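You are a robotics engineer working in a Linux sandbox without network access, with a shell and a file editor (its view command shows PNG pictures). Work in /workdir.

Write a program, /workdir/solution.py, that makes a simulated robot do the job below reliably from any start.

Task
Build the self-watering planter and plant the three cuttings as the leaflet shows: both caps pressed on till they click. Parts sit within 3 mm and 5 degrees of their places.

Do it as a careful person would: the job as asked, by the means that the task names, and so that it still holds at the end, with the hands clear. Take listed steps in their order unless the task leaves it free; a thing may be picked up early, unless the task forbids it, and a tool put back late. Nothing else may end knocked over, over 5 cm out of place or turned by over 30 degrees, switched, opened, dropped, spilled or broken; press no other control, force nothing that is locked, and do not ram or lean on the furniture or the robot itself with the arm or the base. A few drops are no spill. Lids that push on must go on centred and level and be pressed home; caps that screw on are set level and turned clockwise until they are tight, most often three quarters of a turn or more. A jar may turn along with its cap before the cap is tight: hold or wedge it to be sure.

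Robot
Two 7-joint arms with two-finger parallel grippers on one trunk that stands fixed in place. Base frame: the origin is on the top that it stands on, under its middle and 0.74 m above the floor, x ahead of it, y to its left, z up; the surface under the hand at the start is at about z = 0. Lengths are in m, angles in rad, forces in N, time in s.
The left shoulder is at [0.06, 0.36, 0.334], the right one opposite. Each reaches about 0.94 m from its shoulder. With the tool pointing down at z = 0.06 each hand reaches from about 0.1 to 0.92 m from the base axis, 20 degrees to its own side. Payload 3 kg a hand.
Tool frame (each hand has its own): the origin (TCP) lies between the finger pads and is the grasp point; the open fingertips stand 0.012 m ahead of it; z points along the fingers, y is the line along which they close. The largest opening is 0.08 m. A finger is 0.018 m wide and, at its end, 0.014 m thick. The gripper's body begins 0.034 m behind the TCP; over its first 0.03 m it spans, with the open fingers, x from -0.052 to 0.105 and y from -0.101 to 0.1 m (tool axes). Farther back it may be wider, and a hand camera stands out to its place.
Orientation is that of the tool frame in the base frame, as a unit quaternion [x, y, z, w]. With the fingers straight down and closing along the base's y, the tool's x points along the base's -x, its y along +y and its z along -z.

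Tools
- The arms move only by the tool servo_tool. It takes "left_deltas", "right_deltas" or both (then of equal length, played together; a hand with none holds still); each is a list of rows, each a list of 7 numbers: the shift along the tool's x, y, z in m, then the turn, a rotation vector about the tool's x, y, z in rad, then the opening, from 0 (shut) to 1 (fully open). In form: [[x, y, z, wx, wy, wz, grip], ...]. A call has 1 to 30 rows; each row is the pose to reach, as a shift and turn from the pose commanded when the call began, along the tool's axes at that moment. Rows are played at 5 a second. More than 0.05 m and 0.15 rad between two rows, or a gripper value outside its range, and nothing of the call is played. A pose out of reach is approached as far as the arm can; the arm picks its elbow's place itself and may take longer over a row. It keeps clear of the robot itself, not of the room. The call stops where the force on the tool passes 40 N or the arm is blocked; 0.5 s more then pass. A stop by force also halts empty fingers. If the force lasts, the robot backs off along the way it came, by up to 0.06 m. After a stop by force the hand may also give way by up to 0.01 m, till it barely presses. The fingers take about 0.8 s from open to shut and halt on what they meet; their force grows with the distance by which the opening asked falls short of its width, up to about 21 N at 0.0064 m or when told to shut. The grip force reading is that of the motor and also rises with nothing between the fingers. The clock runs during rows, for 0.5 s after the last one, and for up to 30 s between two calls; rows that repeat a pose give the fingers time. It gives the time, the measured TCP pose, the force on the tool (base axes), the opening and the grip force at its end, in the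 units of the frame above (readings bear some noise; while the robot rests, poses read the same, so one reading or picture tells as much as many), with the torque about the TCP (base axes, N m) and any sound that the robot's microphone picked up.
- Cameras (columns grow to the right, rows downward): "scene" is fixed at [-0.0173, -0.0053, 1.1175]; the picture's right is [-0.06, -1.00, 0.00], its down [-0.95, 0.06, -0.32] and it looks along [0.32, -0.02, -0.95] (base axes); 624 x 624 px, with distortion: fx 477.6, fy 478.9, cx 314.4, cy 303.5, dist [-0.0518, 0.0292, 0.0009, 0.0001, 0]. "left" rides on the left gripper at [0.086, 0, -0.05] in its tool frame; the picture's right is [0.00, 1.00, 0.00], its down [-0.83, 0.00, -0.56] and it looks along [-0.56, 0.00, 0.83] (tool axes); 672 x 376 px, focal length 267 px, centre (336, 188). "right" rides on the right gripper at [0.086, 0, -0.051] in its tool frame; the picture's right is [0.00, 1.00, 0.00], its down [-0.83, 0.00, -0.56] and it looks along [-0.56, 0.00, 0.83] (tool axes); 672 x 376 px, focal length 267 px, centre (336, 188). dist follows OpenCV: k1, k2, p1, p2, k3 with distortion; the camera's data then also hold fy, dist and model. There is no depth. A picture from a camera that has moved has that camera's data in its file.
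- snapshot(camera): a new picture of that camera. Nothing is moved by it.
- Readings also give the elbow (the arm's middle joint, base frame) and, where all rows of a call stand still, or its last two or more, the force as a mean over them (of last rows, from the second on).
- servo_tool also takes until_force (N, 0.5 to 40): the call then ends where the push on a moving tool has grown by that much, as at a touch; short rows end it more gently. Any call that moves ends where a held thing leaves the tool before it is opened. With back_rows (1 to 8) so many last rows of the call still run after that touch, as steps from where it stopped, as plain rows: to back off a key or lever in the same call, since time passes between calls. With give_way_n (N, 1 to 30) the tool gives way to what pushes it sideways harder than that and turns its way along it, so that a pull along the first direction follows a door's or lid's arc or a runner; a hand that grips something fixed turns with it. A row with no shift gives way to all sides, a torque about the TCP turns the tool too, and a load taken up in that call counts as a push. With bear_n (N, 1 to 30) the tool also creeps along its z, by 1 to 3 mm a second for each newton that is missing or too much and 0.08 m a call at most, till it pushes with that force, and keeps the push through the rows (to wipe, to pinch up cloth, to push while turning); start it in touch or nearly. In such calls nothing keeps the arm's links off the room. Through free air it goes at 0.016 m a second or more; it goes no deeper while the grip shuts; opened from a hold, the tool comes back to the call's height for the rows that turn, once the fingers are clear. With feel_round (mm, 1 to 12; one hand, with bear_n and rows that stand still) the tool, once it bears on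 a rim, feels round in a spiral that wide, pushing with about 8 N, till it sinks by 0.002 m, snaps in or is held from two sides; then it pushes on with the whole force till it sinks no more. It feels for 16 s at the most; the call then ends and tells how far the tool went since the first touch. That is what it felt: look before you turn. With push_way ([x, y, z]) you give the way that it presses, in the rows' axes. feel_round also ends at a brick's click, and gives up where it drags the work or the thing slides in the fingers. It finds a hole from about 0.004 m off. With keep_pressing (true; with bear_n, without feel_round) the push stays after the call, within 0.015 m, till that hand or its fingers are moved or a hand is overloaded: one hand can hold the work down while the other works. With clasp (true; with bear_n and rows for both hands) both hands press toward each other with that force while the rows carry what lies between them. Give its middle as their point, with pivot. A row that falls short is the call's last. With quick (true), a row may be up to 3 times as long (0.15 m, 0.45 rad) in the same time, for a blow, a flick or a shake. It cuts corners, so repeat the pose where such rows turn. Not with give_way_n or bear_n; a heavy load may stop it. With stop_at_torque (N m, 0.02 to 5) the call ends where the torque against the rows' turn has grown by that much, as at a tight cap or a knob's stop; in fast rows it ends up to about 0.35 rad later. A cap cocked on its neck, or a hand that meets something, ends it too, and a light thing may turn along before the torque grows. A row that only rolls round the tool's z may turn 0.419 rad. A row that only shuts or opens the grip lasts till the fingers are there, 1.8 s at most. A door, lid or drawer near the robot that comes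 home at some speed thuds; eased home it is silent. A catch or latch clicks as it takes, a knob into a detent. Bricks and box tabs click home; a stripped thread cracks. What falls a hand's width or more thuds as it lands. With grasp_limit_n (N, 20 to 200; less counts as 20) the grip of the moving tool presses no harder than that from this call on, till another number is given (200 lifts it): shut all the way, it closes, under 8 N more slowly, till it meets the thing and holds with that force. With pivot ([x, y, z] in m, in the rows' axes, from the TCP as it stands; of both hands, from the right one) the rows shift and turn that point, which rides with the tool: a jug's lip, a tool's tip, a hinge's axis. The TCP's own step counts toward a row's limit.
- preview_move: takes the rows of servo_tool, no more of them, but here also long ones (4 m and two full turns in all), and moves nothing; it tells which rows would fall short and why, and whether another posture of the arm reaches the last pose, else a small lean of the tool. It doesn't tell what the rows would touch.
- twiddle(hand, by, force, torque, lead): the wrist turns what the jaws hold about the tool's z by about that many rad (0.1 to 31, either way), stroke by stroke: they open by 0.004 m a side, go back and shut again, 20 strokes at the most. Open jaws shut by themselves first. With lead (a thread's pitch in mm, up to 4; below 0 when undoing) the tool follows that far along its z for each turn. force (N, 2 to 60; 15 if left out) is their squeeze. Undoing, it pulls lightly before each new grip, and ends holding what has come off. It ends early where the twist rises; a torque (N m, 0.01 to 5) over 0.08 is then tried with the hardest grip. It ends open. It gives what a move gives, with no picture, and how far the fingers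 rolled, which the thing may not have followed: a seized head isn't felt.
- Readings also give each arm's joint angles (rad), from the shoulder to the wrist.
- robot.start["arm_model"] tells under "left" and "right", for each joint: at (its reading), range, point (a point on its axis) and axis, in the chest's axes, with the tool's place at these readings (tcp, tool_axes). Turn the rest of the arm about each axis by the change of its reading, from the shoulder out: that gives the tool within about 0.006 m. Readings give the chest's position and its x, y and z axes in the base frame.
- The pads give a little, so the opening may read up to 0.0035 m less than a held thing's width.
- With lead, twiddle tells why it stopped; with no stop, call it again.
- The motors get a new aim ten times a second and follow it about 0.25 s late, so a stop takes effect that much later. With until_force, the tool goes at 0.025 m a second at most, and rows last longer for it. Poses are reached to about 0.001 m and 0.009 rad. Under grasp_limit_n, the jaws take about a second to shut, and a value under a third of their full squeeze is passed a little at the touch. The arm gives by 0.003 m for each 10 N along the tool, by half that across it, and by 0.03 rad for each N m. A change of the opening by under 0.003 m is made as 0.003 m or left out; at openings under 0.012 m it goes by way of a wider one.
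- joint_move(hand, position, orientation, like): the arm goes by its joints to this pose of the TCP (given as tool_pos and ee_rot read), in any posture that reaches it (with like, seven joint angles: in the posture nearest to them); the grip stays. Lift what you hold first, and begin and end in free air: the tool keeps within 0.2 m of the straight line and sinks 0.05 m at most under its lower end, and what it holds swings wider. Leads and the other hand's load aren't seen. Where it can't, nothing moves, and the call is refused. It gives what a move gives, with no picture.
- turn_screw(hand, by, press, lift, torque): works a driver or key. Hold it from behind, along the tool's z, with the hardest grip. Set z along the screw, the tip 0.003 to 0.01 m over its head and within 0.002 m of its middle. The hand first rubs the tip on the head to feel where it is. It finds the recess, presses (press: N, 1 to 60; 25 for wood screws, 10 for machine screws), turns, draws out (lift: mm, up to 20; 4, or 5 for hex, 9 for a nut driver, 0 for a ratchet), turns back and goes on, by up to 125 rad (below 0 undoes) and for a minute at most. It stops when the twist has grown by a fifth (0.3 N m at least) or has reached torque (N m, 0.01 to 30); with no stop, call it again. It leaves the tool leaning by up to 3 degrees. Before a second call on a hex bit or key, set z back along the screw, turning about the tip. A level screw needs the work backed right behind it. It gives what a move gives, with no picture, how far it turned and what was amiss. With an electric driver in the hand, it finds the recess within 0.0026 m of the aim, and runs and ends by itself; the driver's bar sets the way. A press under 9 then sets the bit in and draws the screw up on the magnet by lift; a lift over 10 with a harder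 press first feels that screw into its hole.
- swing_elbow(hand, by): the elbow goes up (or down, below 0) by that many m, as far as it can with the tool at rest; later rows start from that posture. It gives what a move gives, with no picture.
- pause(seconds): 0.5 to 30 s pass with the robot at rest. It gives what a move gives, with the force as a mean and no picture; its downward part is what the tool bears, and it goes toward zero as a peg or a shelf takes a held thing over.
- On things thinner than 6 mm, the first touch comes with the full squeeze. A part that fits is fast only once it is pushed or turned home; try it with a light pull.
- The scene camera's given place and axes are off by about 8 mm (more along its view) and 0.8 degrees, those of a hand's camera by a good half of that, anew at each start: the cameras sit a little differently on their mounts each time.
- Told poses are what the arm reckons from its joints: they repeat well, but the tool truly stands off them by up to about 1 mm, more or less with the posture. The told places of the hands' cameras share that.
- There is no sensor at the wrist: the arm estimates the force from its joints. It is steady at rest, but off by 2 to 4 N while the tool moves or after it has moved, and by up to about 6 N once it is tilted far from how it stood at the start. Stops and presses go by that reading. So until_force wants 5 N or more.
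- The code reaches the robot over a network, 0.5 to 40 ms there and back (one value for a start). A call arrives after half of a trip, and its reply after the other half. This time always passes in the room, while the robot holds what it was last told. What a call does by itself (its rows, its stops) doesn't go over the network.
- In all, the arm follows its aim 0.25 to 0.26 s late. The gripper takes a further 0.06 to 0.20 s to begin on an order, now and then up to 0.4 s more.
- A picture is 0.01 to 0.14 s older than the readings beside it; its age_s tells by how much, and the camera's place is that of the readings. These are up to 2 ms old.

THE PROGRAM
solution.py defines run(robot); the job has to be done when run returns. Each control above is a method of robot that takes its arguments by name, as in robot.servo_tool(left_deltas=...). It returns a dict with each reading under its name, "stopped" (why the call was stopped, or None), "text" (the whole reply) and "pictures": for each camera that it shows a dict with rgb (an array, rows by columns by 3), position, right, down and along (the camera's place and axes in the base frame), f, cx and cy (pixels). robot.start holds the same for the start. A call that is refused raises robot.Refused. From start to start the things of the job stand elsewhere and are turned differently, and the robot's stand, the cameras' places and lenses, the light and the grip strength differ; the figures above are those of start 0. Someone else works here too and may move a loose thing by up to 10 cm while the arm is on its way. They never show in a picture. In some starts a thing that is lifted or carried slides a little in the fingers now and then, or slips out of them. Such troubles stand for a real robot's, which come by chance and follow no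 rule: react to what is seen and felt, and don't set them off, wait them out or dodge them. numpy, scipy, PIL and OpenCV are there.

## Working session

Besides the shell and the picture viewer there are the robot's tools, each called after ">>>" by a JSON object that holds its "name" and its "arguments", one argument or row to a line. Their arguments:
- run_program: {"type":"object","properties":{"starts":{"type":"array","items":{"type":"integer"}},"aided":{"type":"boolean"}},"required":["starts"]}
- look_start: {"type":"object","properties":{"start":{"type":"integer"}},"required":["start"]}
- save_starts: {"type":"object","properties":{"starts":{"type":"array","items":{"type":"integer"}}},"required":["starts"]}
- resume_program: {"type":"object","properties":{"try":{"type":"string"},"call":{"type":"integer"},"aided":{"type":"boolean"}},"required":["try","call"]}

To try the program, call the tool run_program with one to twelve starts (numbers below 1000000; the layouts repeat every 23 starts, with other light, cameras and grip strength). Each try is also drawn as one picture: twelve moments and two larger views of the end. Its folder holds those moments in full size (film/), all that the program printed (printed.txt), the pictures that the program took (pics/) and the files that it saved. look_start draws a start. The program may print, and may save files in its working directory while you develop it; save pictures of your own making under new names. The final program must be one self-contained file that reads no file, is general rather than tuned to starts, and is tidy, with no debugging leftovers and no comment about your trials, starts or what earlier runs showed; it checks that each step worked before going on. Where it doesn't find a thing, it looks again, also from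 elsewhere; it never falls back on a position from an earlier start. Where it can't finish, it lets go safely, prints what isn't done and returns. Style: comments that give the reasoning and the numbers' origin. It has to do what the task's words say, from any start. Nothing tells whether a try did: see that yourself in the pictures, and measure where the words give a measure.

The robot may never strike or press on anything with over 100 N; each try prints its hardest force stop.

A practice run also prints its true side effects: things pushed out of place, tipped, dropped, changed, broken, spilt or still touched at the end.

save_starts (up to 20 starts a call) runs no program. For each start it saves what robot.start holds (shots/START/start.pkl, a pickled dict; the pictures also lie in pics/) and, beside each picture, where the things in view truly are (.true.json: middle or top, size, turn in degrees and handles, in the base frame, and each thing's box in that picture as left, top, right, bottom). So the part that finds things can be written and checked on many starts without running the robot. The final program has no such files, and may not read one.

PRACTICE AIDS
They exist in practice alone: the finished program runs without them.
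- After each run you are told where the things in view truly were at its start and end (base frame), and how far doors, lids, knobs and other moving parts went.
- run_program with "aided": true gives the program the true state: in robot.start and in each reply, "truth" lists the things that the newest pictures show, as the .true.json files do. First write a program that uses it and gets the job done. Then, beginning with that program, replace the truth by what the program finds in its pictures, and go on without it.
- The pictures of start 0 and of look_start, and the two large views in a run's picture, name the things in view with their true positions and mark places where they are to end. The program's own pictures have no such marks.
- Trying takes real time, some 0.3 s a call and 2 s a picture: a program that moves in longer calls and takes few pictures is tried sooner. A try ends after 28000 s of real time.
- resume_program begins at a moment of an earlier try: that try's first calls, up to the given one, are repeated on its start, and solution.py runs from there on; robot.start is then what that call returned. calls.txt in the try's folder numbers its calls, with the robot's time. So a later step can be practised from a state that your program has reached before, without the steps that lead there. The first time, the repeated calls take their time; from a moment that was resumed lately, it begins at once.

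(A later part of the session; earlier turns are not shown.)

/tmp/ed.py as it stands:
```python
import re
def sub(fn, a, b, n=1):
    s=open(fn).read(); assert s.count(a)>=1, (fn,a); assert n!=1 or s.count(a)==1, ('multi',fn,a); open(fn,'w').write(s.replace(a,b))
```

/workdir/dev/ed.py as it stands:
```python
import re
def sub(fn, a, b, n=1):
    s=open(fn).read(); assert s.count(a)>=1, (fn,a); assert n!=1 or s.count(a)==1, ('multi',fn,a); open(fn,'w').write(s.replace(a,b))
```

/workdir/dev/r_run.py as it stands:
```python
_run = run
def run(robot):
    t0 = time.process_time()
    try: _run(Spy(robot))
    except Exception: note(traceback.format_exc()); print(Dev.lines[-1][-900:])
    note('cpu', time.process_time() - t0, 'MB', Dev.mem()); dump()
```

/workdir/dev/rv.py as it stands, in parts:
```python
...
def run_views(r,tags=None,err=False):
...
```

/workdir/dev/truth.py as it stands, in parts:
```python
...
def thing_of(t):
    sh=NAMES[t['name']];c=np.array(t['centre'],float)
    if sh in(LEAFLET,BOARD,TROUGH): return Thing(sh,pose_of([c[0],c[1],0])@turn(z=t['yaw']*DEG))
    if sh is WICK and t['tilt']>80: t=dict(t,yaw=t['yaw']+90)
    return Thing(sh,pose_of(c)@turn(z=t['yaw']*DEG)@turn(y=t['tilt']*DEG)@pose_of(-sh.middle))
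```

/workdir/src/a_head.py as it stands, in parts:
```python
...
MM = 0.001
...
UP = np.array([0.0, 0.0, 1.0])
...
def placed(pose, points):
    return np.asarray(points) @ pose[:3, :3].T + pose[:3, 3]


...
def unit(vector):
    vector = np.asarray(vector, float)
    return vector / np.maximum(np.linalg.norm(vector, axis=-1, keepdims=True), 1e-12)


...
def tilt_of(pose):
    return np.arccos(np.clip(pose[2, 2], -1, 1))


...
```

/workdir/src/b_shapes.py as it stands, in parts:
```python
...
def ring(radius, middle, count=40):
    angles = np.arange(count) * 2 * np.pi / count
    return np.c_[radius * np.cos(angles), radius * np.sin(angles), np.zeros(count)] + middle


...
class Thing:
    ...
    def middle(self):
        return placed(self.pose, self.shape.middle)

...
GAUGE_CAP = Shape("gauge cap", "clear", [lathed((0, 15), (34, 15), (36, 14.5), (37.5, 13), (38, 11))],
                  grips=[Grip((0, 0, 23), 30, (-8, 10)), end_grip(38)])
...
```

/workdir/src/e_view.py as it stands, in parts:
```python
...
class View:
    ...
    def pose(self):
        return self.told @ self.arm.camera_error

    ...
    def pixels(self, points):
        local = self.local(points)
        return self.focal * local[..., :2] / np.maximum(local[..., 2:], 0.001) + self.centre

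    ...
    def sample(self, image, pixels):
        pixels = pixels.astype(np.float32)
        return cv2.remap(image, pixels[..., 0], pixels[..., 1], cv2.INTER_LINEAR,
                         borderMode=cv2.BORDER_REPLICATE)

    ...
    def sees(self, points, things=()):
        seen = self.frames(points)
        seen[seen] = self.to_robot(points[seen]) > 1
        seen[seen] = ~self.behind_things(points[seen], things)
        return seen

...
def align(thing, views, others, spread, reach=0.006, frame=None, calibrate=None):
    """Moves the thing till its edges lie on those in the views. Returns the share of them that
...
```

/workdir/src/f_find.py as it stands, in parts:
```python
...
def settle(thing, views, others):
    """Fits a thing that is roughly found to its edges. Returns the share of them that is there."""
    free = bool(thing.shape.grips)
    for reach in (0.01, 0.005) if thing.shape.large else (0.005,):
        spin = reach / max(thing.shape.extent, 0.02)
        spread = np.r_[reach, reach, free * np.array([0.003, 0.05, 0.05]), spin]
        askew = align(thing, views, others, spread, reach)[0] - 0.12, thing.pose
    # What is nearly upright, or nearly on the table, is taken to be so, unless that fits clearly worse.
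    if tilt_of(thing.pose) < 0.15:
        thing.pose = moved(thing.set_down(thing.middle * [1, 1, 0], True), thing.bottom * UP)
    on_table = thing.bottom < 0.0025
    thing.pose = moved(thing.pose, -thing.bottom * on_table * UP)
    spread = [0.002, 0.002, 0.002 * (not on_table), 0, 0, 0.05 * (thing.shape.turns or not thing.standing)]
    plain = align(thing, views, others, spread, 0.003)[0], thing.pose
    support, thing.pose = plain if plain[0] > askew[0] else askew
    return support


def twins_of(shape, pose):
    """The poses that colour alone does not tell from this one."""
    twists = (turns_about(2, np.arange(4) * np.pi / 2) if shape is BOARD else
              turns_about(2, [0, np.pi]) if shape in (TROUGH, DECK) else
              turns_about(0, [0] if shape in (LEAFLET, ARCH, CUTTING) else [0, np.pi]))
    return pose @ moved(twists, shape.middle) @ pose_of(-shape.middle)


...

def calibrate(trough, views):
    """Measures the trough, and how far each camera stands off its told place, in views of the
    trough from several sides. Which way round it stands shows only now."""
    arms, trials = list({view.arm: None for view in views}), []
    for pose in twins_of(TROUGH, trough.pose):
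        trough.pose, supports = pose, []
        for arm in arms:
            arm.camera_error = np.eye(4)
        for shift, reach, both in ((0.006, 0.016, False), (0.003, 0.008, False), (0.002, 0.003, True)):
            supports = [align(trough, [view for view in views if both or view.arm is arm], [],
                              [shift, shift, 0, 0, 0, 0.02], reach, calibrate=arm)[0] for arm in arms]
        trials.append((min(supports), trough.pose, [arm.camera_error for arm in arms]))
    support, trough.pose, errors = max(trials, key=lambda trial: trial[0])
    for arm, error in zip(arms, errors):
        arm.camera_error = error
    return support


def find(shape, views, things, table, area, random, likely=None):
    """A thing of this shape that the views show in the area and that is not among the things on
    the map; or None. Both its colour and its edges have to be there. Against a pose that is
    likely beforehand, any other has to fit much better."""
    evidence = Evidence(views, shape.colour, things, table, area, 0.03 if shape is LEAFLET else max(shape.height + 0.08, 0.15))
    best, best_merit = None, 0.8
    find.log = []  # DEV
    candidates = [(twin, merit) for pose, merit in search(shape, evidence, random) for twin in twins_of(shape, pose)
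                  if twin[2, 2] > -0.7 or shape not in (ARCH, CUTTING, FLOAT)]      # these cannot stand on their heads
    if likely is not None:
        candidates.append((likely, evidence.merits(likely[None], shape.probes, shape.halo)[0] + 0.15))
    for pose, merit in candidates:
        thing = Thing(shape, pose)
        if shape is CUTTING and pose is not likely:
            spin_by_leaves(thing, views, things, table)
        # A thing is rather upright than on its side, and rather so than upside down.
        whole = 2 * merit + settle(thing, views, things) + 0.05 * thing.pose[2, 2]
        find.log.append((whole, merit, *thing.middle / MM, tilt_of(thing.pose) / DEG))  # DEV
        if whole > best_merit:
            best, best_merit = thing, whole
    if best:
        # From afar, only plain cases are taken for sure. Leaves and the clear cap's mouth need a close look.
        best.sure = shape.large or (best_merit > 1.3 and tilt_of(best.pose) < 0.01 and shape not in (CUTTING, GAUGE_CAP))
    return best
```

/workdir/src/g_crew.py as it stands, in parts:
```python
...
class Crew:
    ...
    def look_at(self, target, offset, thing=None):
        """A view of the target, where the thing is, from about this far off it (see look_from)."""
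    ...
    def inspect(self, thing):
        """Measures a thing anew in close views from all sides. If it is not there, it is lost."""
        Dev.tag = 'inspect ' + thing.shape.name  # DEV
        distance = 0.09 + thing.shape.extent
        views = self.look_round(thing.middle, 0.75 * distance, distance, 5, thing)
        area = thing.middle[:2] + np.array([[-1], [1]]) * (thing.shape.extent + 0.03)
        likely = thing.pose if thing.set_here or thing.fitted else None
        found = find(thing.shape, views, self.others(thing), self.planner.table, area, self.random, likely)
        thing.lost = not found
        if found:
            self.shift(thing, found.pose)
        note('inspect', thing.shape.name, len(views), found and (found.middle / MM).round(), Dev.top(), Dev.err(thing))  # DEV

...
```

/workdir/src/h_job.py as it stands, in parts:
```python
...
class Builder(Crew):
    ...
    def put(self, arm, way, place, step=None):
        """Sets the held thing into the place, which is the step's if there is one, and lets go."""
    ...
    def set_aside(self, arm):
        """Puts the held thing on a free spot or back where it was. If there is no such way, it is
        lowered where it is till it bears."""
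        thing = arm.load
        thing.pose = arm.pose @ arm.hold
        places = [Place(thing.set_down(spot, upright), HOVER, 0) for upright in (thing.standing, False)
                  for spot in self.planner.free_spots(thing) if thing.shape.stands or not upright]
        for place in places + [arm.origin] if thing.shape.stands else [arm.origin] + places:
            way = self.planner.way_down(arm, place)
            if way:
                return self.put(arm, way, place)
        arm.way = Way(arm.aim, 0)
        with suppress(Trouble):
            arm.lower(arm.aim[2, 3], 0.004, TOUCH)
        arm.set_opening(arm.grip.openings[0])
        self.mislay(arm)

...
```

```bash
cd /workdir; cat > /tmp/e4.py <<'EOF'
from ed import sub
f='/workdir/src/f_find.py'
sub(f,'''def calibrate(trough, views):''','''def mouth_shown(cap, views, others):
    """The clear cap's outline is nearly the same either way round. But the rim of its mouth, from
    11 mm out, is a tenth darker than what lies within, and its closed end is plain. Above 0 if
    the views show such a rim where this pose has the mouth, below 0 if they show none."""
    inner, rim = (placed(cap.pose, ring(radius * MM, [0, 0, 0], 60)) for radius in (9, 12.3))
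    steps, weights = [0.0], [0.3]
    for view in views:
        facing = unit(cap.pose[:3, 3] - view.pose[:3, 3]) @ cap.pose[:3, 2]
        seen = view.sees(rim, others)
        if facing > 0.2 and seen.any():
            within, outside = view.sample(view.tones, view.pixels(np.array([inner[seen], rim[seen]])))[..., 0]
            steps += list((within - outside).clip(-0.15, 0.15) - 0.04)      # glints are clipped
            weights += [facing ** 2] * seen.sum()
    return np.average(steps, weights=weights)


def calibrate(trough, views):''')
sub(f,'''+ 0.05 * thing.pose[2, 2]
''','''+ 0.05 * thing.pose[2, 2]
        if shape is GAUGE_CAP:
            whole += 3 * mouth_shown(thing, views, things)
''')
f='/workdir/src/g_crew.py'
sub(f,'''        area = thing.middle[:2] + np.array([[-1], [1]]) * (thing.shape.extent + 0.03)
''','''        for side in (-1, 1) if thing.shape is GAUGE_CAP and abs(thing.pose[2, 2]) < 0.5 else ():     # into its ends
            views += self.look_at(thing.middle, 0.13 * side * thing.pose[:3, 2] + 0.11 * UP, thing)
        area = thing.middle[:2] + np.array([[-1], [1]]) * (thing.shape.extent + 0.03)
''')
f='/workdir/src/h_job.py'
sub(f,'''            if way:
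                return self.put(arm, way, place)
''','''            if way:
                self.put(arm, way, place)
                thing.sure = thing.set_here = False     # the trouble may have come from a false idea of it
                return
''')
EOF
./py /tmp/e4.py; cat > dev/t_mouth2.py <<'EOF'
from rv import *
R=[(16,1),(16,11),(16,12),(16,20),(16,22),(16,4),(16,9),(17,12),(17,14),(17,15),(17,2),(17,7),(17,9)]
for r in R:
    V,A,T=run_views(r,['inspect gauge cap'],err=True);V=V[:5]
    rec=[t for v in V for t in v.e['truth'] or [] if t['name']=='gauge cap']
    t=thing_of(rec[0]);others=[o for o in V[0].things if o.shape is not GAUGE_CAP]
    res=[]
    for tw in twins_of(GAUGE_CAP,t.pose):
        c=Thing(GAUGE_CAP,tw);sup=settle(c,V,others);res+=[sup,3*mouth_shown(c,V,others)]
    f=find(GAUGE_CAP,V,others,np.array([[-.1,-1],[.777,1]]),t.middle[:2]+[[-.055],[.055]],np.random.default_rng(0))
    print(r,np.round(res,2),f and (f.pose[:3,2]@t.pose[:3,2]).round(2), f and ((f.middle-t.middle)/MM).round(1))
EOF
export OMP_NUM_THREADS=1; ./py dev/t_mouth2.py; ./build dev/r_run.py
```

```text
(16, 1) [ 0.72  0.25  0.7  -0.2 ] 1.0 [-0.7  0.5  0.1]
(16, 11) [ 0.5   0.18  0.41 -0.13] 1.0 [ 0.8  1.  -1.2]
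(16, 12) [ 0.88  0.13  0.77 -0.19] 1.0 [ 0.5 -0.6  0. ]
(16, 20) [ 0.59  0.18  0.6  -0.19] 1.0 [ 1.  -0.6  0.7]
(16, 22) [ 0.74  0.26  0.67 -0.13] 1.0 [0.9 0.8 0.2]
(16, 4) [0.45 0.18 0.42 0.08] 1.0 [-1.3 -0.4 -0. ]
(16, 9) [ 0.57  0.27  0.53 -0.17] 1.0 [-0.1 -0.6  0.2]
(17, 12) [ 0.83  0.18  0.72 -0.21] 1.0 [ 0.2 -0.7  0.1]
(17, 14) [ 0.81  0.04  0.63 -0.21] 1.0 [1.2 0.3 0.1]
(17, 15) [ 0.93  0.22  0.74 -0.18] 1.0 [1.6 1.2 0. ]
(17, 2) [ 0.66  0.18  0.57 -0.14] 1.0 [ 0.6 -0.3  3.1]
(17, 7) [ 0.58  0.05  0.48 -0.01] 1.0 [-0.3  0.3  0.4]
(17, 9) [ 0.59  0.24  0.5  -0.14] 1.0 [-0.1 -0.6  0.1]
2336 solution.py
```

```bash
cd /workdir; cat > /tmp/e5.py <<'EOF'
from ed import sub
f='/workdir/src/f_find.py'
sub(f,'''        askew = align(thing, views, others, spread, reach)[0] - 0.12, thing.pose
    # What is nearly upright, or nearly on the table, is taken to be so, unless that fits clearly worse.
    if tilt_of(thing.pose) < 0.15:
''','''        support = align(thing, views, others, spread, reach)[0]
    # What is nearly upright, or nearly on the table, is taken to be so, unless that fits clearly worse.
    askew = -1, None
    if tilt_of(thing.pose) < 0.15:
        askew = support - 0.12, thing.pose
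''')
EOF
./py /tmp/e5.py; ./build dev/r_run.py
```

```text
2338 solution.py
```

>>> {"name": "run_program", "arguments": {
  "starts": [2,7,9,15,22,17,18],
  "aided": true
}}

```text
start 2: the program ran to its end; ended at 1090 s after 714 calls; force stops 1, the hardest at 41 N; side effects: none; picture: runs/019_start2/film.png
truly, at the start (base frame, m): planter deck middle [0.4, 0.496, 0.018], turned 0.0 degrees; wick middle [0.132, -0.057, 0.018], turned -101.0 degrees; inner pot middle [0.414, 0.262, 0.02], turned 30.0 degrees; pothos cutting middle [0.128, 0.163, 0.06], turned -4.0 degrees; wick middle [0.539, -0.087, 0.018], turned 0.0 degrees; inner pot middle [0.422, 0.38, 0.02], turned -178.0 degrees; pothos cutting middle [0.321, -0.146, 0.065], turned -5.0 degrees; wick middle [0.07, -0.228, 0.018], turned 77.0 degrees; inner pot middle [0.489, 0.081, 0.02], turned -166.0 degrees; pothos cutting middle [0.534, -0.259, 0.06], turned 145.0 degrees; gauge tube middle [0.098, 0.042, 0.048], turned 172.0 degrees; gauge float middle [0.235, -0.19, 0.058], turned -90.0 degrees; cane arch middle [0.415, -0.082, 0.092], turned -90.0 degrees; cane arch middle [0.415, -0.207, 0.092], turned -90.0 degrees; filler cap middle [0.339, 0.637, 0.01], turned -70.0 degrees; gauge cap middle [0.19, 0.631, 0.015], turned 144.0 degrees
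truly, at the end (base frame, m): planter deck middle [0.295, 0.2, 0.071], turned -90.0 degrees; inner pot middle [0.289, 0.316, 0.06], turned 18.0 degrees; pothos cutting middle [0.287, 0.224, 0.104], turned -78.0 degrees; inner pot middle [0.288, 0.225, 0.06], turned 89.0 degrees; pothos cutting middle [0.286, 0.133, 0.104], turned -91.0 degrees; inner pot middle [0.287, 0.135, 0.06], turned 155.0 degrees; pothos cutting middle [0.288, 0.316, 0.104], turned -104.0 degrees; gauge tube middle [0.268, 0.061, 0.056], turned 109.0 degrees; gauge float middle [0.267, 0.061, 0.065], turned -90.0 degrees; cane arch middle [0.345, 0.305, 0.153], turned 90.0 degrees; cane arch middle [0.345, 0.165, 0.153], turned -90.0 degrees; filler cap middle [0.323, 0.06, 0.077], turned -169.0 degrees; gauge cap middle [0.268, 0.061, 0.114], turned 66.0 degrees
The planter is built and planted.

start 7: the program ran to its end; ended at 1421 s after 892 calls; force stops 0; side effects: none; picture: runs/019_start7/film.png
truly, at the start (base frame, m): planter deck middle [0.379, 0.4, 0.018], turned 4.0 degrees; inner pot middle [0.488, 0.137, 0.02], turned 20.0 degrees; pothos cutting middle [0.318, -0.153, 0.065], turned -22.0 degrees; wick middle [0.145, -0.268, 0.018], turned 121.0 degrees; inner pot middle [0.488, 0.011, 0.02], turned -14.0 degrees; pothos cutting middle [0.096, -0.147, 0.06], turned -2.0 degrees; inner pot middle [0.408, -0.015, 0.02], turned 176.0 degrees; pothos cutting middle [0.248, -0.376, 0.06], turned 114.0 degrees; gauge tube middle [0.504, -0.219, 0.048], turned 123.0 degrees; gauge float middle [0.227, -0.279, 0.058], turned -92.0 degrees; cane arch middle [0.411, -0.178, 0.092], turned -92.0 degrees; cane arch middle [0.407, -0.303, 0.092],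 turned -92.0 degrees; filler cap middle [0.147, 0.1, 0.01], turned -101.0 degrees; gauge cap middle [0.421, 0.562, 0.015], turned -108.0 degrees; leaflet middle [0.654, 0.057, 0.133], turned -90.0 degrees; parts board middle [0.324, -0.237, 0.015], turned -92.0 degrees
truly, at the end (base frame, m): planter deck middle [0.295, 0.1, 0.071], turned -90.0 degrees; inner pot middle [0.286, 0.216, 0.06], turned 41.0 degrees; pothos cutting middle [0.288, 0.126, 0.104], turned -83.0 degrees; wick middle [0.287, 0.035, 0.026], turned -77.0 degrees; inner pot middle [0.287, 0.036, 0.06], turned -34.0 degrees; pothos cutting middle [0.286, 0.215, 0.104], turned -89.0 degrees; inner pot middle [0.287, 0.126, 0.06], turned -57.0 degrees; pothos cutting middle [0.285, 0.035, 0.104], turned -88.0 degrees; gauge tube middle [0.267, -0.04, 0.056], turned 132.0 degrees; gauge float middle [0.267, -0.039, 0.065], turned -48.0 degrees; cane arch middle [0.339, 0.205, 0.153], turned -90.0 degrees; cane arch middle [0.341, 0.065, 0.152], turned -90.0 degrees; filler cap middle [0.323, -0.04, 0.077], turned 33.0 degrees; gauge cap middle [0.267, -0.04, 0.114], turned -33.0 degrees
Trouble: a part slipped out of the right hand.
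The planter is built and planted.

start 9: the program ran to its end; ended at 569 s after 370 calls; force stops 0; side effects: none; picture: runs/019_start9/film.png
truly, at the start (base frame, m): planter deck middle [0.267, 0.208, 0.018], turned 5.0 degrees; wick middle [0.074, -0.091, 0.018], turned -134.0 degrees; inner pot middle [0.429, 0.045, 0.02], turned 109.0 degrees; pothos cutting middle [0.449, -0.445, 0.06], turned 91.0 degrees; wick middle [0.455, -0.544, 0.018], turned 55.0 degrees; inner pot middle [0.434, -0.054, 0.02], turned -18.0 degrees; wick middle [0.101, -0.242, 0.018], turned 147.0 degrees; inner pot middle [0.38, -0.207, 0.02], turned 85.0 degrees; pothos cutting middle [0.323, -0.624, 0.06], turned -57.0 degrees; gauge float middle [0.185, -0.49, 0.058], turned -90.0 degrees; cane arch middle [0.365, -0.382, 0.092], turned -90.0 degrees; cane arch middle [0.365, -0.507, 0.092], turned -90.0 degrees; filler cap middle [0.201, 0.336, 0.01], turned 166.0 degrees; gauge cap middle [0.282, 0.336, 0.015], turned 128.0 degrees; leaflet middle [0.599, -0.188, 0.133], turned -89.0 degrees; parts board middle [0.28, -0.445, 0.015], turned -90.0 degrees
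truly, at the end (base frame, m): planter deck middle [0.245, -0.099, 0.071], turned -90.0 degrees; wick middle [0.237, 0.015, 0.026], turned 126.0 degrees; inner pot middle [0.429, 0.045, 0.02], turned 109.0 degrees; wick middle [0.237, -0.075, 0.026], turned -102.0 degrees; inner pot middle [0.434, -0.054, 0.02], turned -18.0 degrees; pothos cutting middle [0.004, -0.564, 0.06], turned 76.0 degrees; wick middle [0.237, -0.165, 0.026], turned 102.0 degrees; inner pot middle [0.38, -0.207, 0.02], turned 85.0 degrees; pothos cutting middle [0.323, -0.624, 0.06], turned -57.0 degrees; gauge tube middle [0.096, -0.496, 0.048], turned -154.0 degrees; gauge float middle [0.185, -0.49, 0.058], turned -90.0 degrees; cane arch middle [0.365, -0.382, 0.092], turned -90.0 degrees; cane arch middle [0.365, -0.507, 0.092], turned -90.0 degrees; filler cap middle [0.273, -0.239, 0.078], turned -168.0 degrees; gauge cap middle [0.282, 0.336, 0.015], turned 128.0 degrees; planter trough middle [0.245, -0.1, 0.03], turned -90.0 degrees
Trouble: no hand gets onto the filler cap.
Trouble: no hand gets onto the filler cap.
Trouble: no hand gets onto the filler cap.
Trouble: no hand gets onto the filler cap.
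Trouble: no hand gets onto the filler cap.
Trouble: no hand gets onto the filler cap.
Trouble: no hand gets onto the filler cap.
Trouble: no hand gets onto the filler cap.
 ~~~~~~~~~~~~~~~~~^^^^^
  File "solution.py", line 841, in poke
    raise Trouble(f"no hand gets onto the {thing.shape.name}")
<run_path>.Trouble: no hand gets onto the filler cap

During handling of the above exception, another exception occurred:

Traceback (most recent call last):
  File "solution.py", line 2336, in run
    try: _run(Spy(robot))
         ~~~~^^^^^^^^^^^^
  File "solution.py", line 2259, in run
    builder.build()
    ~~~~~~~~~~~~~^^
  File "solution.py", line 2242, in build
    self.report(trouble)
    ~~~~~~~~~~~^^^^^^^^^
  File "solution.py", line 2159, in report
    note('TROUBLE', trouble); Dev.trouble()  # DEV
                              ~~~~~~~~~~~^^
  File "solution.py", line 2331, in _trouble
    if Dev.troubles > 7: raise RuntimeError('dev cap on troubles')
                         ^^^^^^^^^^^^^^^^^^^^^^^^^^^^^^^^^^^^^^^^^
RuntimeError: dev cap on troubles

start 15: the program ran to its end; ended at 588 s after 383 calls; force stops 0; side effects: none; picture: runs/019_start15/film.png
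truly, at the start (base frame, m): planter deck middle [0.483, 0.095, 0.018], turned -172.0 degrees; inner pot middle [0.453, -0.043, 0.02], turned 106.0 degrees; pothos cutting middle [0.23, -0.74, 0.06], turned -142.0 degrees; wick middle [0.441, -0.369, 0.018], turned 106.0 degrees; inner pot middle [0.242, 0.039, 0.02], turned 30.0 degrees; pothos cutting middle [0.122, -0.644, 0.06], turned 59.0 degrees; wick middle [0.172, -0.424, 0.018], turned 84.0 degrees; inner pot middle [0.472, -0.299, 0.02], turned 166.0 degrees; pothos cutting middle [0.501, -0.728, 0.06], turned 10.0 degrees; gauge tube middle [0.129, -0.508, 0.048], turned 40.0 degrees; gauge float middle [0.256, -0.586, 0.058], turned -86.0 degrees; cane arch middle [0.429, -0.467, 0.092], turned -86.0 degrees; cane arch middle [0.437, -0.591, 0.092], turned -86.0 degrees; filler cap middle [0.244, 0.326, 0.01], turned 179.0 degrees; gauge cap middle [0.134, 0.124, 0.015], turned 111.0 degrees; parts board middle [0.348, -0.535, 0.015], turned -86.0 degrees
truly, at the end (base frame, m): planter deck middle [0.293, -0.2, 0.071], turned -90.0 degrees; wick middle [0.286, -0.084, 0.026], turned 1.0 degrees; inner pot middle [0.453, -0.043, 0.02], turned 106.0 degrees; pothos cutting middle [0.23, -0.74, 0.06], turned -142.0 degrees; wick middle [0.285, -0.175, 0.026], turned 147.0 degrees; inner pot middle [0.242, 0.039, 0.02], turned 30.0 degrees; pothos cutting middle [0.122, -0.644, 0.06], turned 59.0 degrees; wick middle [0.285, -0.264, 0.026], turned -141.0 degrees; inner pot middle [0.472, -0.299, 0.02], turned 166.0 degrees; pothos cutting middle [0.501, -0.728, 0.06], turned 10.0 degrees; gauge tube middle [0.129, -0.508, 0.048], turned 40.0 degrees; gauge float middle [0.256, -0.586, 0.058],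 turned -86.0 degrees; cane arch middle [0.429, -0.467, 0.092], turned -86.0 degrees; cane arch middle [0.437, -0.591, 0.092], turned -86.0 degrees; filler cap middle [0.321, -0.34, 0.078], turned -137.0 degrees; gauge cap middle [0.134, 0.124, 0.015], turned 111.0 degrees
Trouble: no hand gets onto the filler cap.
Trouble: no hand gets onto the filler cap.
Trouble: no hand gets onto the filler cap.
Trouble: no hand gets onto the filler cap.
Trouble: no hand gets onto the filler cap.
Trouble: no hand gets onto the filler cap.
Trouble: no hand gets onto the filler cap.
Trouble: no hand gets onto the filler cap.
 ~~~~~~~~~~~~~~~~~^^^^^
  File "solution.py", line 841, in poke
    raise Trouble(f"no hand gets onto the {thing.shape.name}")
<run_path>.Trouble: no hand gets onto the filler cap

During handling of the above exception, another exception occurred:

Traceback (most recent call last):
  File "solution.py", line 2336, in run
    try: _run(Spy(robot))
         ~~~~^^^^^^^^^^^^
  File "solution.py", line 2259, in run
    builder.build()
    ~~~~~~~~~~~~~^^
  File "solution.py", line 2242, in build
    self.report(trouble)
    ~~~~~~~~~~~^^^^^^^^^
  File "solution.py", line 2159, in report
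    note('TROUBLE', trouble); Dev.trouble()  # DEV
                              ~~~~~~~~~~~^^
  File "solution.py", line 2331, in _trouble
    if Dev.troubles > 7: raise RuntimeError('dev cap on troubles')
                         ^^^^^^^^^^^^^^^^^^^^^^^^^^^^^^^^^^^^^^^^^
RuntimeError: dev cap on troubles

start 22: the program ran to its end; ended at 1388 s after 859 calls; force stops 0; side effects: none; picture: runs/019_start22/film.png
truly, at the start (base frame, m): planter deck middle [0.368, 0.509, 0.018], turned -1.0 degrees; wick middle [0.412, 0.086, 0.018], turned -64.0 degrees; inner pot middle [0.46, 0.357, 0.02], turned 175.0 degrees; pothos cutting middle [0.594, -0.087, 0.06], turned -25.0 degrees; wick middle [0.331, -0.011, 0.006], turned 10.0 degrees; inner pot middle [0.447, 0.269, 0.02], turned -39.0 degrees; pothos cutting middle [0.198, -0.271, 0.06], turned -78.0 degrees; wick middle [0.33, -0.07, 0.023], turned 140.0 degrees; inner pot middle [0.464, 0.172, 0.02], turned 59.0 degrees; pothos cutting middle [0.147, -0.007, 0.06], turned 125.0 degrees; gauge tube middle [0.069, -0.111, 0.048], turned -108.0 degrees; gauge float middle [0.237, -0.21, 0.058], turned -90.0 degrees; cane arch middle [0.417, -0.103, 0.092], turned -90.0 degrees; cane arch middle [0.417, -0.228, 0.092], turned -90.0 degrees; filler cap middle [0.377, 0.681, 0.01], turned 25.0 degrees; gauge cap middle [0.318, 0.724, 0.015], turned 105.0 degrees
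truly, at the end (base frame, m): planter deck middle [0.295, 0.199, 0.071], turned -90.0 degrees; wick middle [0.287, 0.314, 0.026], turned 112.0 degrees; inner pot middle [0.288, 0.134, 0.06], turned 114.0 degrees; pothos cutting middle [0.286, 0.223, 0.104], turned -91.0 degrees; inner pot middle [0.288, 0.314, 0.06], turned -45.0 degrees; pothos cutting middle [0.287, 0.133, 0.104], turned -92.0 degrees; inner pot middle [0.287, 0.224, 0.06], turned 160.0 degrees; pothos cutting middle [0.287, 0.313, 0.104], turned -89.0 degrees; gauge tube middle [0.266, 0.059, 0.056], turned 165.0 degrees; gauge float middle [0.266, 0.058, 0.065], turned 85.0 degrees; cane arch middle [0.342, 0.304, 0.152], turned 90.0 degrees; cane arch middle [0.341, 0.164, 0.152], turned -90.0 degrees; filler cap middle [0.323, 0.059, 0.077], turned -18.0 degrees; gauge cap middle [0.266, 0.059, 0.114], turned -77.0 degrees
The planter is built and planted.

start 17: the program ran to its end; ended at 896 s after 593 calls; force stops 0; side effects: none; picture: runs/019_start17/film.png
truly, at the start (base frame, m): planter deck middle [0.478, 0.175, 0.018], turned 4.0 degrees; wick middle [0.495, -0.199, 0.018], turned -27.0 degrees; inner pot middle [0.138, 0.0, 0.02], turned -128.0 degrees; pothos cutting middle [0.537, -0.5, 0.06], turned 146.0 degrees; wick middle [0.528, -0.172, 0.018], turned 89.0 degrees; inner pot middle [0.42, -0.162, 0.02], turned -7.0 degrees; pothos cutting middle [0.327, -0.635, 0.06], turned 171.0 degrees; inner pot middle [0.11, -0.16, 0.02], turned -131.0 degrees; pothos cutting middle [0.485, -0.327, 0.06], turned 29.0 degrees; gauge float middle [0.235, -0.49, 0.058], turned -90.0 degrees; cane arch middle [0.415, -0.382, 0.092], turned -90.0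 degrees; cane arch middle [0.415, -0.507, 0.092], turned -90.0 degrees; filler cap middle [0.409, 0.291, 0.01], turned 36.0 degrees; gauge cap middle [0.136, 0.168, 0.015], turned 60.0 degrees; leaflet middle [0.661, -0.176, 0.133], turned -89.0 degrees; parts board middle [0.33, -0.445, 0.015], turned -90.0 degrees
truly, at the end (base frame, m): planter deck middle [0.296, -0.101, 0.071], turned -90.0 degrees; wick middle [0.287, 0.015, 0.026], turned 0.0 degrees; inner pot middle [0.287, 0.014, 0.06], turned -178.0 degrees; pothos cutting middle [0.537, -0.5, 0.06], turned 146.0 degrees; wick middle [0.287, -0.075, 0.026], turned 126.0 degrees; inner pot middle [0.287, -0.076, 0.06], turned -84.0 degrees; wick middle [0.287, -0.165, 0.026], turned 17.0 degrees; inner pot middle [0.288, -0.165, 0.06], turned -53.0 degrees; pothos cutting middle [0.485, -0.327, 0.06], turned 29.0 degrees; gauge tube middle [0.268, -0.241, 0.056], turned 114.0 degrees; gauge float middle [0.269, -0.241, 0.065], turned 127.0 degrees; cane arch middle [0.415, -0.382, 0.092], turned -90.0 degrees; cane arch middle [0.415, -0.507, 0.092], turned -90.0 degrees; filler cap middle [0.324, -0.241, 0.078], turned -73.0 degrees; gauge cap middle [0.268, -0.241, 0.115], turned -93.0 degrees; parts board middle [0.33, -0.445, 0.015], turned -90.0 degrees
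Trouble: no hand gets onto the gauge cap.
Trouble: no hand gets onto the gauge cap.
Trouble: no hand gets onto the gauge cap.
Trouble: no hand gets onto the gauge cap.
Trouble: no hand gets onto the gauge cap.
Trouble: no hand gets onto the gauge cap.
Trouble: no hand gets onto the gauge cap.
Trouble: no hand gets onto the gauge cap.
  ~~~~~~~~~~~~~~~~~^^^^^
  File "solution.py", line 841, in poke
    raise Trouble(f"no hand gets onto the {thing.shape.name}")
<run_path>.Trouble: no hand gets onto the gauge cap

During handling of the above exception, another exception occurred:

Traceback (most recent call last):
  File "solution.py", line 2336, in run
    try: _run(Spy(robot))
         ~~~~^^^^^^^^^^^^
  File "solution.py", line 2259, in run
    builder.build()
    ~~~~~~~~~~~~~^^
  File "solution.py", line 2242, in build
    self.report(trouble)
    ~~~~~~~~~~~^^^^^^^^^
  File "solution.py", line 2159, in report
    note('TROUBLE', trouble); Dev.trouble()  # DEV
                              ~~~~~~~~~~~^^
  File "solution.py", line 2331, in _trouble
    if Dev.troubles > 7: raise RuntimeError('dev cap on troubles')
                         ^^^^^^^^^^^^^^^^^^^^^^^^^^^^^^^^^^^^^^^^^
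RuntimeError: dev cap on troubles

start 18: the program ran to its end; ended at 1213 s after 788 calls; force stops 0; side effects: none; picture: runs/019_start18/film.png
truly, at the start (base frame, m): planter deck middle [0.493, 0.285, 0.018], turned 177.0 degrees; wick middle [0.534, -0.333, 0.018], turned 56.0 degrees; inner pot middle [0.404, 0.132, 0.02], turned 87.0 degrees; pothos cutting middle [0.114, -0.144, 0.06], turned -138.0 degrees; wick middle [0.154, -0.504, 0.018], turned -170.0 degrees; inner pot middle [0.455, 0.029, 0.02], turned 50.0 degrees; pothos cutting middle [0.321, -0.346, 0.065], turned -5.0 degrees; wick middle [0.19, -0.259, 0.018], turned 75.0 degrees; inner pot middle [0.443, -0.088, 0.02], turned 55.0 degrees; pothos cutting middle [0.534, -0.405, 0.06], turned 139.0 degrees; gauge tube middle [0.33, -0.52, 0.048], turned -32.0 degrees; gauge float middle [0.235, -0.39, 0.058], turned -90.0 degrees; cane arch middle [0.415, -0.282, 0.092], turned -90.0 degrees; cane arch middle [0.415, -0.407, 0.092], turned -90.0 degrees; filler cap middle [0.16, 0.434, 0.01], turned 169.0 degrees; gauge cap middle [0.337, 0.401, 0.015], turned -161.0 degrees
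truly, at the end (base frame, m): planter deck middle [0.296, 0.0, 0.071], turned -90.0 degrees; inner pot middle [0.287, 0.115, 0.06], turned 76.0 degrees; pothos cutting middle [0.286, 0.024, 0.104], turned -89.0 degrees; wick middle [0.287, -0.065, 0.026], turned -164.0 degrees; inner pot middle [0.287, 0.025, 0.06], turned -38.0 degrees; pothos cutting middle [0.286, 0.114, 0.104], turned -89.0 degrees; inner pot middle [0.288, -0.065, 0.06], turned -33.0 degrees; pothos cutting middle [0.287, -0.066, 0.104], turned -89.0 degrees; gauge tube middle [0.267, -0.14, 0.056], turned -18.0 degrees; gauge float middle [0.266, -0.139, 0.065], turned 106.0 degrees; cane arch middle [0.342, 0.105, 0.152], turned -90.0 degrees; cane arch middle [0.342, -0.036, 0.152], turned -90.0 degrees; filler cap middle [0.323, -0.14, 0.077], turned -55.0 degrees; gauge cap middle [0.267, -0.14, 0.114], turned 46.0 degrees
Trouble: a part slipped out of the left hand.
The planter is built and planted.
```

```bash
cd /workdir; grep -n "cutting\|STOP" runs/019_start2/log.txt | cut -c1-210 | head -40; echo; awk '/PLAN cutting/{d=1} d' runs/019_start2/log.txt | grep -v "arrived\|view cost" | cut -c1-190 | head -60
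```

```text
56:[78s #73] find cutting [ 536. -261.   60.] False 1.84/0.43@535,-260,60/0 1.76/0.40@127,163,60/0 [ 1.8 -1.8  0. ] tilt 0.0/0 yaw 145.9/145.0
57:[78s #73] find cutting [127. 164.  60.] False 1.76/0.40@127,163,60/0 1.69/0.39@320,-144,64/0 [-0.7  0.6  0. ] tilt 0.0/0 yaw -4.1/-4.0
58:[78s #73] find cutting [ 320. -145.   65.] False 1.69/0.39@320,-144,64/0 1.14/0.38@319,-119,51/47 [-0.5  1.  -0.2] tilt 0.0/0 yaw -5.3/-5.0
73:[132s #94] inspect cutting 5 [ 536. -261.   60.] 1.70/0.48@535,-261,60/0 [ 1.6 -2.2  0. ] tilt 0.0/0 yaw 146.6/145.0
85:[175s #126] inspect cutting 5 [127. 164.  60.] 1.62/0.45@127,163,60/0 [-0.9  1.   0. ] tilt 0.0/0 yaw -3.3/-4.0
97:[202s #148] inspect cutting 5 [ 320. -145.   66.] 1.38/0.28@320,-145,65/0 0.61/0.18@349,-119,16/100 [-0.8  1.   0.7] tilt 0.0/0 yaw -4.4/-5.0
372:[885s #592] PLAN cutting right [ 535.6 -261.2   60. ] g 0 p4y76 p4y-160 3.31 True
375:[914s #597]   measure cutting 0.82 150 0.5456362 [-0.1  0.6  0. ] err [ 1.5 -1.6  0. ] tilt 0.0/0 yaw 145.6/145.0
376:[914s #597]   measure cutting 0.81 150 0.54753864 [-0.  -0.1  0. ] err [ 1.4 -1.7  0. ] tilt 0.0/0 yaw 145.3/145.0
377:[915s #599]   measure cutting 0.78 210 0.62274575 [-0.2  0.3  0.1] err [ 1.3 -1.4  0.1] tilt 0.0/0 yaw 144.8/145.0
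378:[915s #599]   measure cutting 0.78 360 0.5817736 [ 0.  -0.1  0.2] err [ 1.3 -1.5  0.2] tilt 0.0/0 yaw 145.1/145.0
379:[919s #602]   measure cutting 0.76 675 0.61756194 [-0.2 -0.1  0.5] err [ 1.1 -1.6  0.5] tilt 0.0/0 yaw 144.6/145.0
394:[950s #621]   sits cutting 0.73 112 0.605325 [ 0.2 -0.4  1.8] 1.16 err [2.2 2.1 1.8] tilt 0.7/0 yaw -89.0/-88.0
396:[951s #622] PLAN cutting right [127.1 164.   60. ] g 0 p51y-66 p51y-152 0.99 True
400:[967s #632]   measure cutting 0.82 120 0.5321919 [ 0.8 -0.5 -0. ] err [-0.1  0.5 -0. ] tilt 0.0/0 yaw -3.5/-4.0
401:[967s #632]   measure cutting 0.82 120 0.53249747 [ 0. -0. -0.] err [-0.1  0.5 -0. ] tilt 0.0/0 yaw -3.5/-4.0
402:[969s #634]   measure cutting 0.84 75 0.5943594 [-0.6 -0.   0.1] err [-0.7  0.5  0.1] tilt 0.0/0 yaw -3.8/-4.0
403:[969s #634]   measure cutting 0.83 195 0.561118 [0.2 0.1 0.1] err [-0.5  0.6  0.1] tilt 0.0/0 yaw -3.8/-4.0
404:[973s #637]   measure cutting 0.74 294 0.58929694 [-0.1  0.   0.3] err [-0.6  0.6  0.3] tilt 0.0/0 yaw -3.9/-4.0
422:[1006s #658]   sits cutting 0.62 26 0.7790064 [-0.3 -0.  -0.1] 0.41 err [ 0.8 -0.  -0.1] tilt 0.2/0 yaw -89.5/-86.0
424:[1007s #659] PLAN cutting right [ 320.2 -145.    65.7] g 0 p38y-50 p38y-136 0.46 True
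427:[1020s #667]   measure cutting 0.85 112 0.3253917 [ 0.6 -0.1 -0. ] err [-0.2  0.9  0.6] tilt 0.0/0 yaw -4.9/-5.0
428:[1020s #667]   measure cutting 0.85 112 0.32563996 [ 0.  0. -0.] err [-0.2  0.9  0.6] tilt 0.0/0 yaw -5.0/-5.0
429:[1021s #669]   measure cutting 0.80 116 0.2905931 [-0.3 -0.   0.1] err [-0.5  0.9  0.8] tilt 0.0/0 yaw -5.2/-5.0
430:[1021s #669]   measure cutting 0.81 228 0.30839667 [0.1 0.  0.1] err [-0.4  0.9  0.8] tilt 0.0/0 yaw -5.1/-5.0
431:[1026s #672]   measure cutting 0.78 358 0.30744934 [-0.3 -0.1  0. ] err [-0.7  0.9  0.7] tilt 0.0/0 yaw -5.0/-5.0
446:[1057s #692]   sits cutting 0.67 76 0.31244144 [-0.3 -1.   0.4] 0.36 err [0.8 1.3 0.4] tilt 0.2/0 yaw -90.2/-91.0
466:[1085s #712]   sits cutting 0.51 359 0.47023672 [0.2 1.2 1.6] 1.09 err [0.8 0.5 1.6] tilt 0.3/0 yaw -89.0/-104.0
467:[1085s #712]   sits cutting 0.49 292 0.5618214 [-1.4  0.3  0.4] 1.79 err [-0.3  1.8  0.4] tilt 0.1/0 yaw -88.3/-78.0
468:[1085s #712]   sits cutting 0.69 273 0.4312488 [-0.6 -1.2  0. ] 0.43 err [ 0.8  1.3 -0. ] tilt 0.1/0 yaw -90.4/-91.0

[885s #592] PLAN cutting right [ 535.6 -261.2   60. ] g 0 p4y76 p4y-160 3.31 True
[913s #595]   posture right [ 13.    0.  -12.9   0.    0.    0.    0.1] [-0.5  0.   0.7  2.4 -0.1  0.8 -1. ]
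[914s #597]   measure cutting 0.82 150 0.5456362 [-0.1  0.6  0. ] err [ 1.5 -1.6  0. ] tilt 0.0/0 yaw 145.6/145.0
[914s #597]   measure cutting 0.81 150 0.54753864 [-0.  -0.1  0. ] err [ 1.4 -1.7  0. ] tilt 0.0/0 yaw 145.3/145.0
[915s #599]   measure cutting 0.78 210 0.62274575 [-0.2  0.3  0.1] err [ 1.3 -1.4  0.1] tilt 0.0/0 yaw 144.8/145.0
[915s #599]   measure cutting 0.78 360 0.5817736 [ 0.  -0.1  0.2] err [ 1.3 -1.5  0.2] tilt 0.0/0 yaw 145.1/145.0
[919s #602]   measure cutting 0.76 675 0.61756194 [-0.2 -0.1  0.5] err [ 1.1 -1.6  0.5] tilt 0.0/0 yaw 144.6/145.0
[922s #603]   width 10.80
[924s #605]   hold 0.50 0.73 273 [ 0.2 -0.  -0.3] [ 0.4 -0.1  0.2] err [ 0.4 -1.5  0.6] tilt 0.5/0 yaw 144.4/145.0
[924s #605]   hold 3.00 0.77 271 [ 2.1 -0.  -1.5] [ 0.4 -0.8  0.4] err [ 0.2 -2.6  1.9] tilt 0.9/0 yaw 144.2/145.0
[924s #605]   hold 7.00 0.78 274 [ 2.3 -0.  -1.7] [ 0.4 -0.9  0.5] err [ 0.2 -2.7  2.1] tilt 1.0/0 yaw 144.2/145.0
[935s #613]   hold 0.50 0.69 200 [ 0.1  0.1 -0.1] [0.1 0.2 0.6] err [0.9 1.4 0.4] tilt 1.0/1 yaw -91.9/-90.0
[935s #613]   hold 3.00 0.62 205 [-4.6  0.1  2.4] [0.5 1.8 0. ] err [-1.8  0.9 -2.3] tilt 2.4/1 yaw -91.3/-90.0
[935s #613]   hold 7.00 0.71 207 [-6.6  0.   3.5] [0.5 3.  0.2] err [-2.4  0.7 -3.5] tilt 3.5/1 yaw -91.4/-90.0
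[935s #613]   measure pot 0.87 69 0.923724 [-0.3 -0.1  0. ] err [-0.3  0.4  0. ] tilt 0.0/0
[937s #615]   hold 0.50 0.69 193 [ 0.   0.1 -0. ] [0.1 0.  0.2] err [1.3 1.6 0.2] tilt 0.6/0 yaw -90.2/-89.0
[937s #615]   hold 3.00 0.71 197 [-5.3  0.   2.8] [0.4 1.9 0. ] err [-1.7  0.7 -3. ] tilt 2.5/0 yaw -90.0/-89.0
[937s #615]   hold 7.00 0.79 200 [-7.1  0.   3.8] [0.4 2.8 0.2] err [-2.4  0.5 -4.1] tilt 3.4/0 yaw -90.2/-89.0
[937s #615]   measure pot 0.97 69 0.85736626 [ 0.4 -0.2 -0.1] err [ 0.1  0.3 -0.1] tilt 0.0/0
[946s #618]   fed True [0.2 1.7 1. ] [-0.1  2.1  1.1]
[950s #621]   sits cutting 0.73 112 0.605325 [ 0.2 -0.4  1.8] 1.16 err [2.2 2.1 1.8] tilt 0.7/0 yaw -89.0/-88.0
[950s #621]   TRUE ([0.286, 0.312, 0.104], [0.044, 0.164], 0, -88.0)
[951s #622] PLAN cutting right [127.1 164.   60. ] g 0 p51y-66 p51y-152 0.99 True
[963s #628]   posture right [-4.6  0.4  4.9  0.1 -0.6 -0.7  0.5] [ 0.8  0.1  0.5  2.2  0.9  0.9 -0.7]
[966s #630]   posture right [-17.2   0.   17.4  -0.    0.5  -0.5  -0.3] [1.3 0.  0.  2.6 1.9 0.5 0.7]
[967s #632]   measure cutting 0.82 120 0.5321919 [ 0.8 -0.5 -0. ] err [-0.1  0.5 -0. ] tilt 0.0/0 yaw -3.5/-4.0
[967s #632]   measure cutting 0.82 120 0.53249747 [ 0. -0. -0.] err [-0.1  0.5 -0. ] tilt 0.0/0 yaw -3.5/-4.0
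[969s #634]   measure cutting 0.84 75 0.5943594 [-0.6 -0.   0.1] err [-0.7  0.5  0.1] tilt 0.0/0 yaw -3.8/-4.0
[969s #634]   measure cutting 0.83 195 0.561118 [0.2 0.1 0.1] err [-0.5  0.6  0.1] tilt 0.0/0 yaw -3.8/-4.0
[973s #637]   measure cutting 0.74 294 0.58929694 [-0.1  0.   0.3] err [-0.6  0.6  0.3] tilt 0.0/0 yaw -3.9/-4.0
[975s #638]   width 10.80
[977s #640]   hold 0.50 0.70 89 [-0.2  0.2 -0.2] [ 0.1  0.1 -0.9] err [-0.3  0.6  0.4] tilt 0.7/0 yaw -3.3/-4.0
[977s #640]   hold 3.00 0.73 93 [-1.7  0.1 -0.5] [-0.2  1.6 -0. ] err [-0.7  0.5 -0.5] tilt 1.6/0 yaw -4.1/-4.0
[977s #640]   hold 7.00 0.62 95 [-1.8  0.1 -0.2] [-0.   1.5 -0.1] err [-0.8  0.6 -0.8] tilt 1.5/0 yaw -3.9/-4.0
[986s #645]   posture right [-8.2  0.   8.2 -0.1  0.1  0.  -0.2] [ 1.2 -0.   0.1  2.3 -0.7  0.6 -0.5]
[988s #646]   posture right [-4.5  0.2  4.6 -0.2 -0.   0.4 -0.1] [ 1.3  0.1  0.   2.2 -1.4  0.6 -1.1]
[989s #647]   posture right [-5.   0.1  5.2 -0.1 -0.5  0.6 -0.1] [ 1.3  0.2  0.   2.3 -1.5  0.6 -1. ]
[991s #650]   hold 0.50 0.52 91 [0.1 0.  0.1] [-0.1  0.4  0.2] err [0.3 0.4 0.3] tilt 0.9/0 yaw -90.2/-86.0
[991s #650]   hold 3.00 0.50 102 [ 0.4  0.1 -3.2] [ 0.7  3.8 -0.3] err [0.8 0.7 3.1] tilt 4.3/0 yaw -89.2/-86.0
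[991s #650]   hold 7.00 0.47 95 [-1.5 -0.  -2.5] [0.7 4.8 0. ] err [0.7 1.  1.3] tilt 5.3/0 yaw -89.4/-86.0
[991s #650]   measure pot 0.96 51 1.00 [ 0.3 -0.3  0. ] err [0.5 0.3 0. ] tilt 0.0/0
[993s #652]   hold 0.50 0.44 90 [-0.1  0.2 -0.1] [ 0.  -0.  -0.4] err [ 0.4 -0.1 -0.3] tilt 0.3/1 yaw -90.0/-86.0
[993s #652]   hold 3.00 0.48 115 [ 4.7 -0.6 -2. ] [0.9 1.4 1. ] err [1.9 3.  4.9] tilt 2.1/1 yaw -90.2/-86.0
[993s #652]   hold 7.00 0.56 91 [-8.6 -0.4  1.5] [ 0.6  7.2 -0.1] err [ 1.6  1.9 -6.6] tilt 7.4/1 yaw -89.6/-86.0
[993s #652]   measure pot 0.98 56 1.00 [-0.3 -0.2 -0.1] err [ 0.2  0.1 -0.1] tilt 0.0/0
[1002s #655]   fed True [0.2 0.3 0.4] [0.1 1.9 0.8]
[1006s #658]   sits cutting 0.62 26 0.7790064 [-0.3 -0.  -0.1] 0.41 err [ 0.8 -0.  -0.1] tilt 0.2/0 yaw -89.5/-86.0
[1006s #658]   TRUE ([0.287, 0.225, 0.104], [0.044, 0.164], 0, -86.0)
[1007s #659] PLAN cutting right [ 320.2 -145.    65.7] g 0 p38y-50 p38y-136 0.46 True
[1016s #663]   posture right [ 6.2 -0.1 -6.2  0.   0.1 -0.2  0.3] [ 1.   0.   0.   2.4 -0.8  0.8 -0.4]
[1020s #667]   measure cutting 0.85 112 0.3253917 [ 0.6 -0.1 -0. ] err [-0.2  0.9  0.6] tilt 0.0/0 yaw -4.9/-5.0
[1020s #667]   measure cutting 0.85 112 0.32563996 [ 0.  0. -0.] err [-0.2  0.9  0.6] tilt 0.0/0 yaw -5.0/-5.0
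[1021s #669]   measure cutting 0.80 116 0.2905931 [-0.3 -0.   0.1] err [-0.5  0.9  0.8] tilt 0.0/0 yaw -5.2/-5.0
[1021s #669]   measure cutting 0.81 228 0.30839667 [0.1 0.  0.1] err [-0.4  0.9  0.8] tilt 0.0/0 yaw -5.1/-5.0
[1026s #672]   measure cutting 0.78 358 0.30744934 [-0.3 -0.1  0. ] err [-0.7  0.9  0.7] tilt 0.0/0 yaw -5.0/-5.0
[1028s #673]   width 11.00
[1030s #675]   hold 0.50 0.61 101 [ 0.1 -0.1  0.1] [ 0.2  0.3 -0.2] err [-1.3  1.4  0.7] tilt 0.3/0 yaw -4.7/-5.0
[1030s #675]   hold 3.00 0.70 101 [-1.5 -0.   0.9] [ 0.6  0.7 -0.8] err [-1.   1.2 -0.9] tilt 0.7/0 yaw -4.0/-5.0
[1030s #675]   hold 7.00 0.62 99 [-4.6 -0.1  2.6] [ 0.8  1.9 -0.8] err [-1.1  0.8 -4.1] tilt 2.0/0 yaw -3.9/-5.0
[1043s #684]   hold 0.50 0.78 101 [0.1 0.  0. ] [-0.1  0.  -0.1] err [0.6 2.2 0.8] tilt 0.5/0 yaw -89.8/-90.0
```

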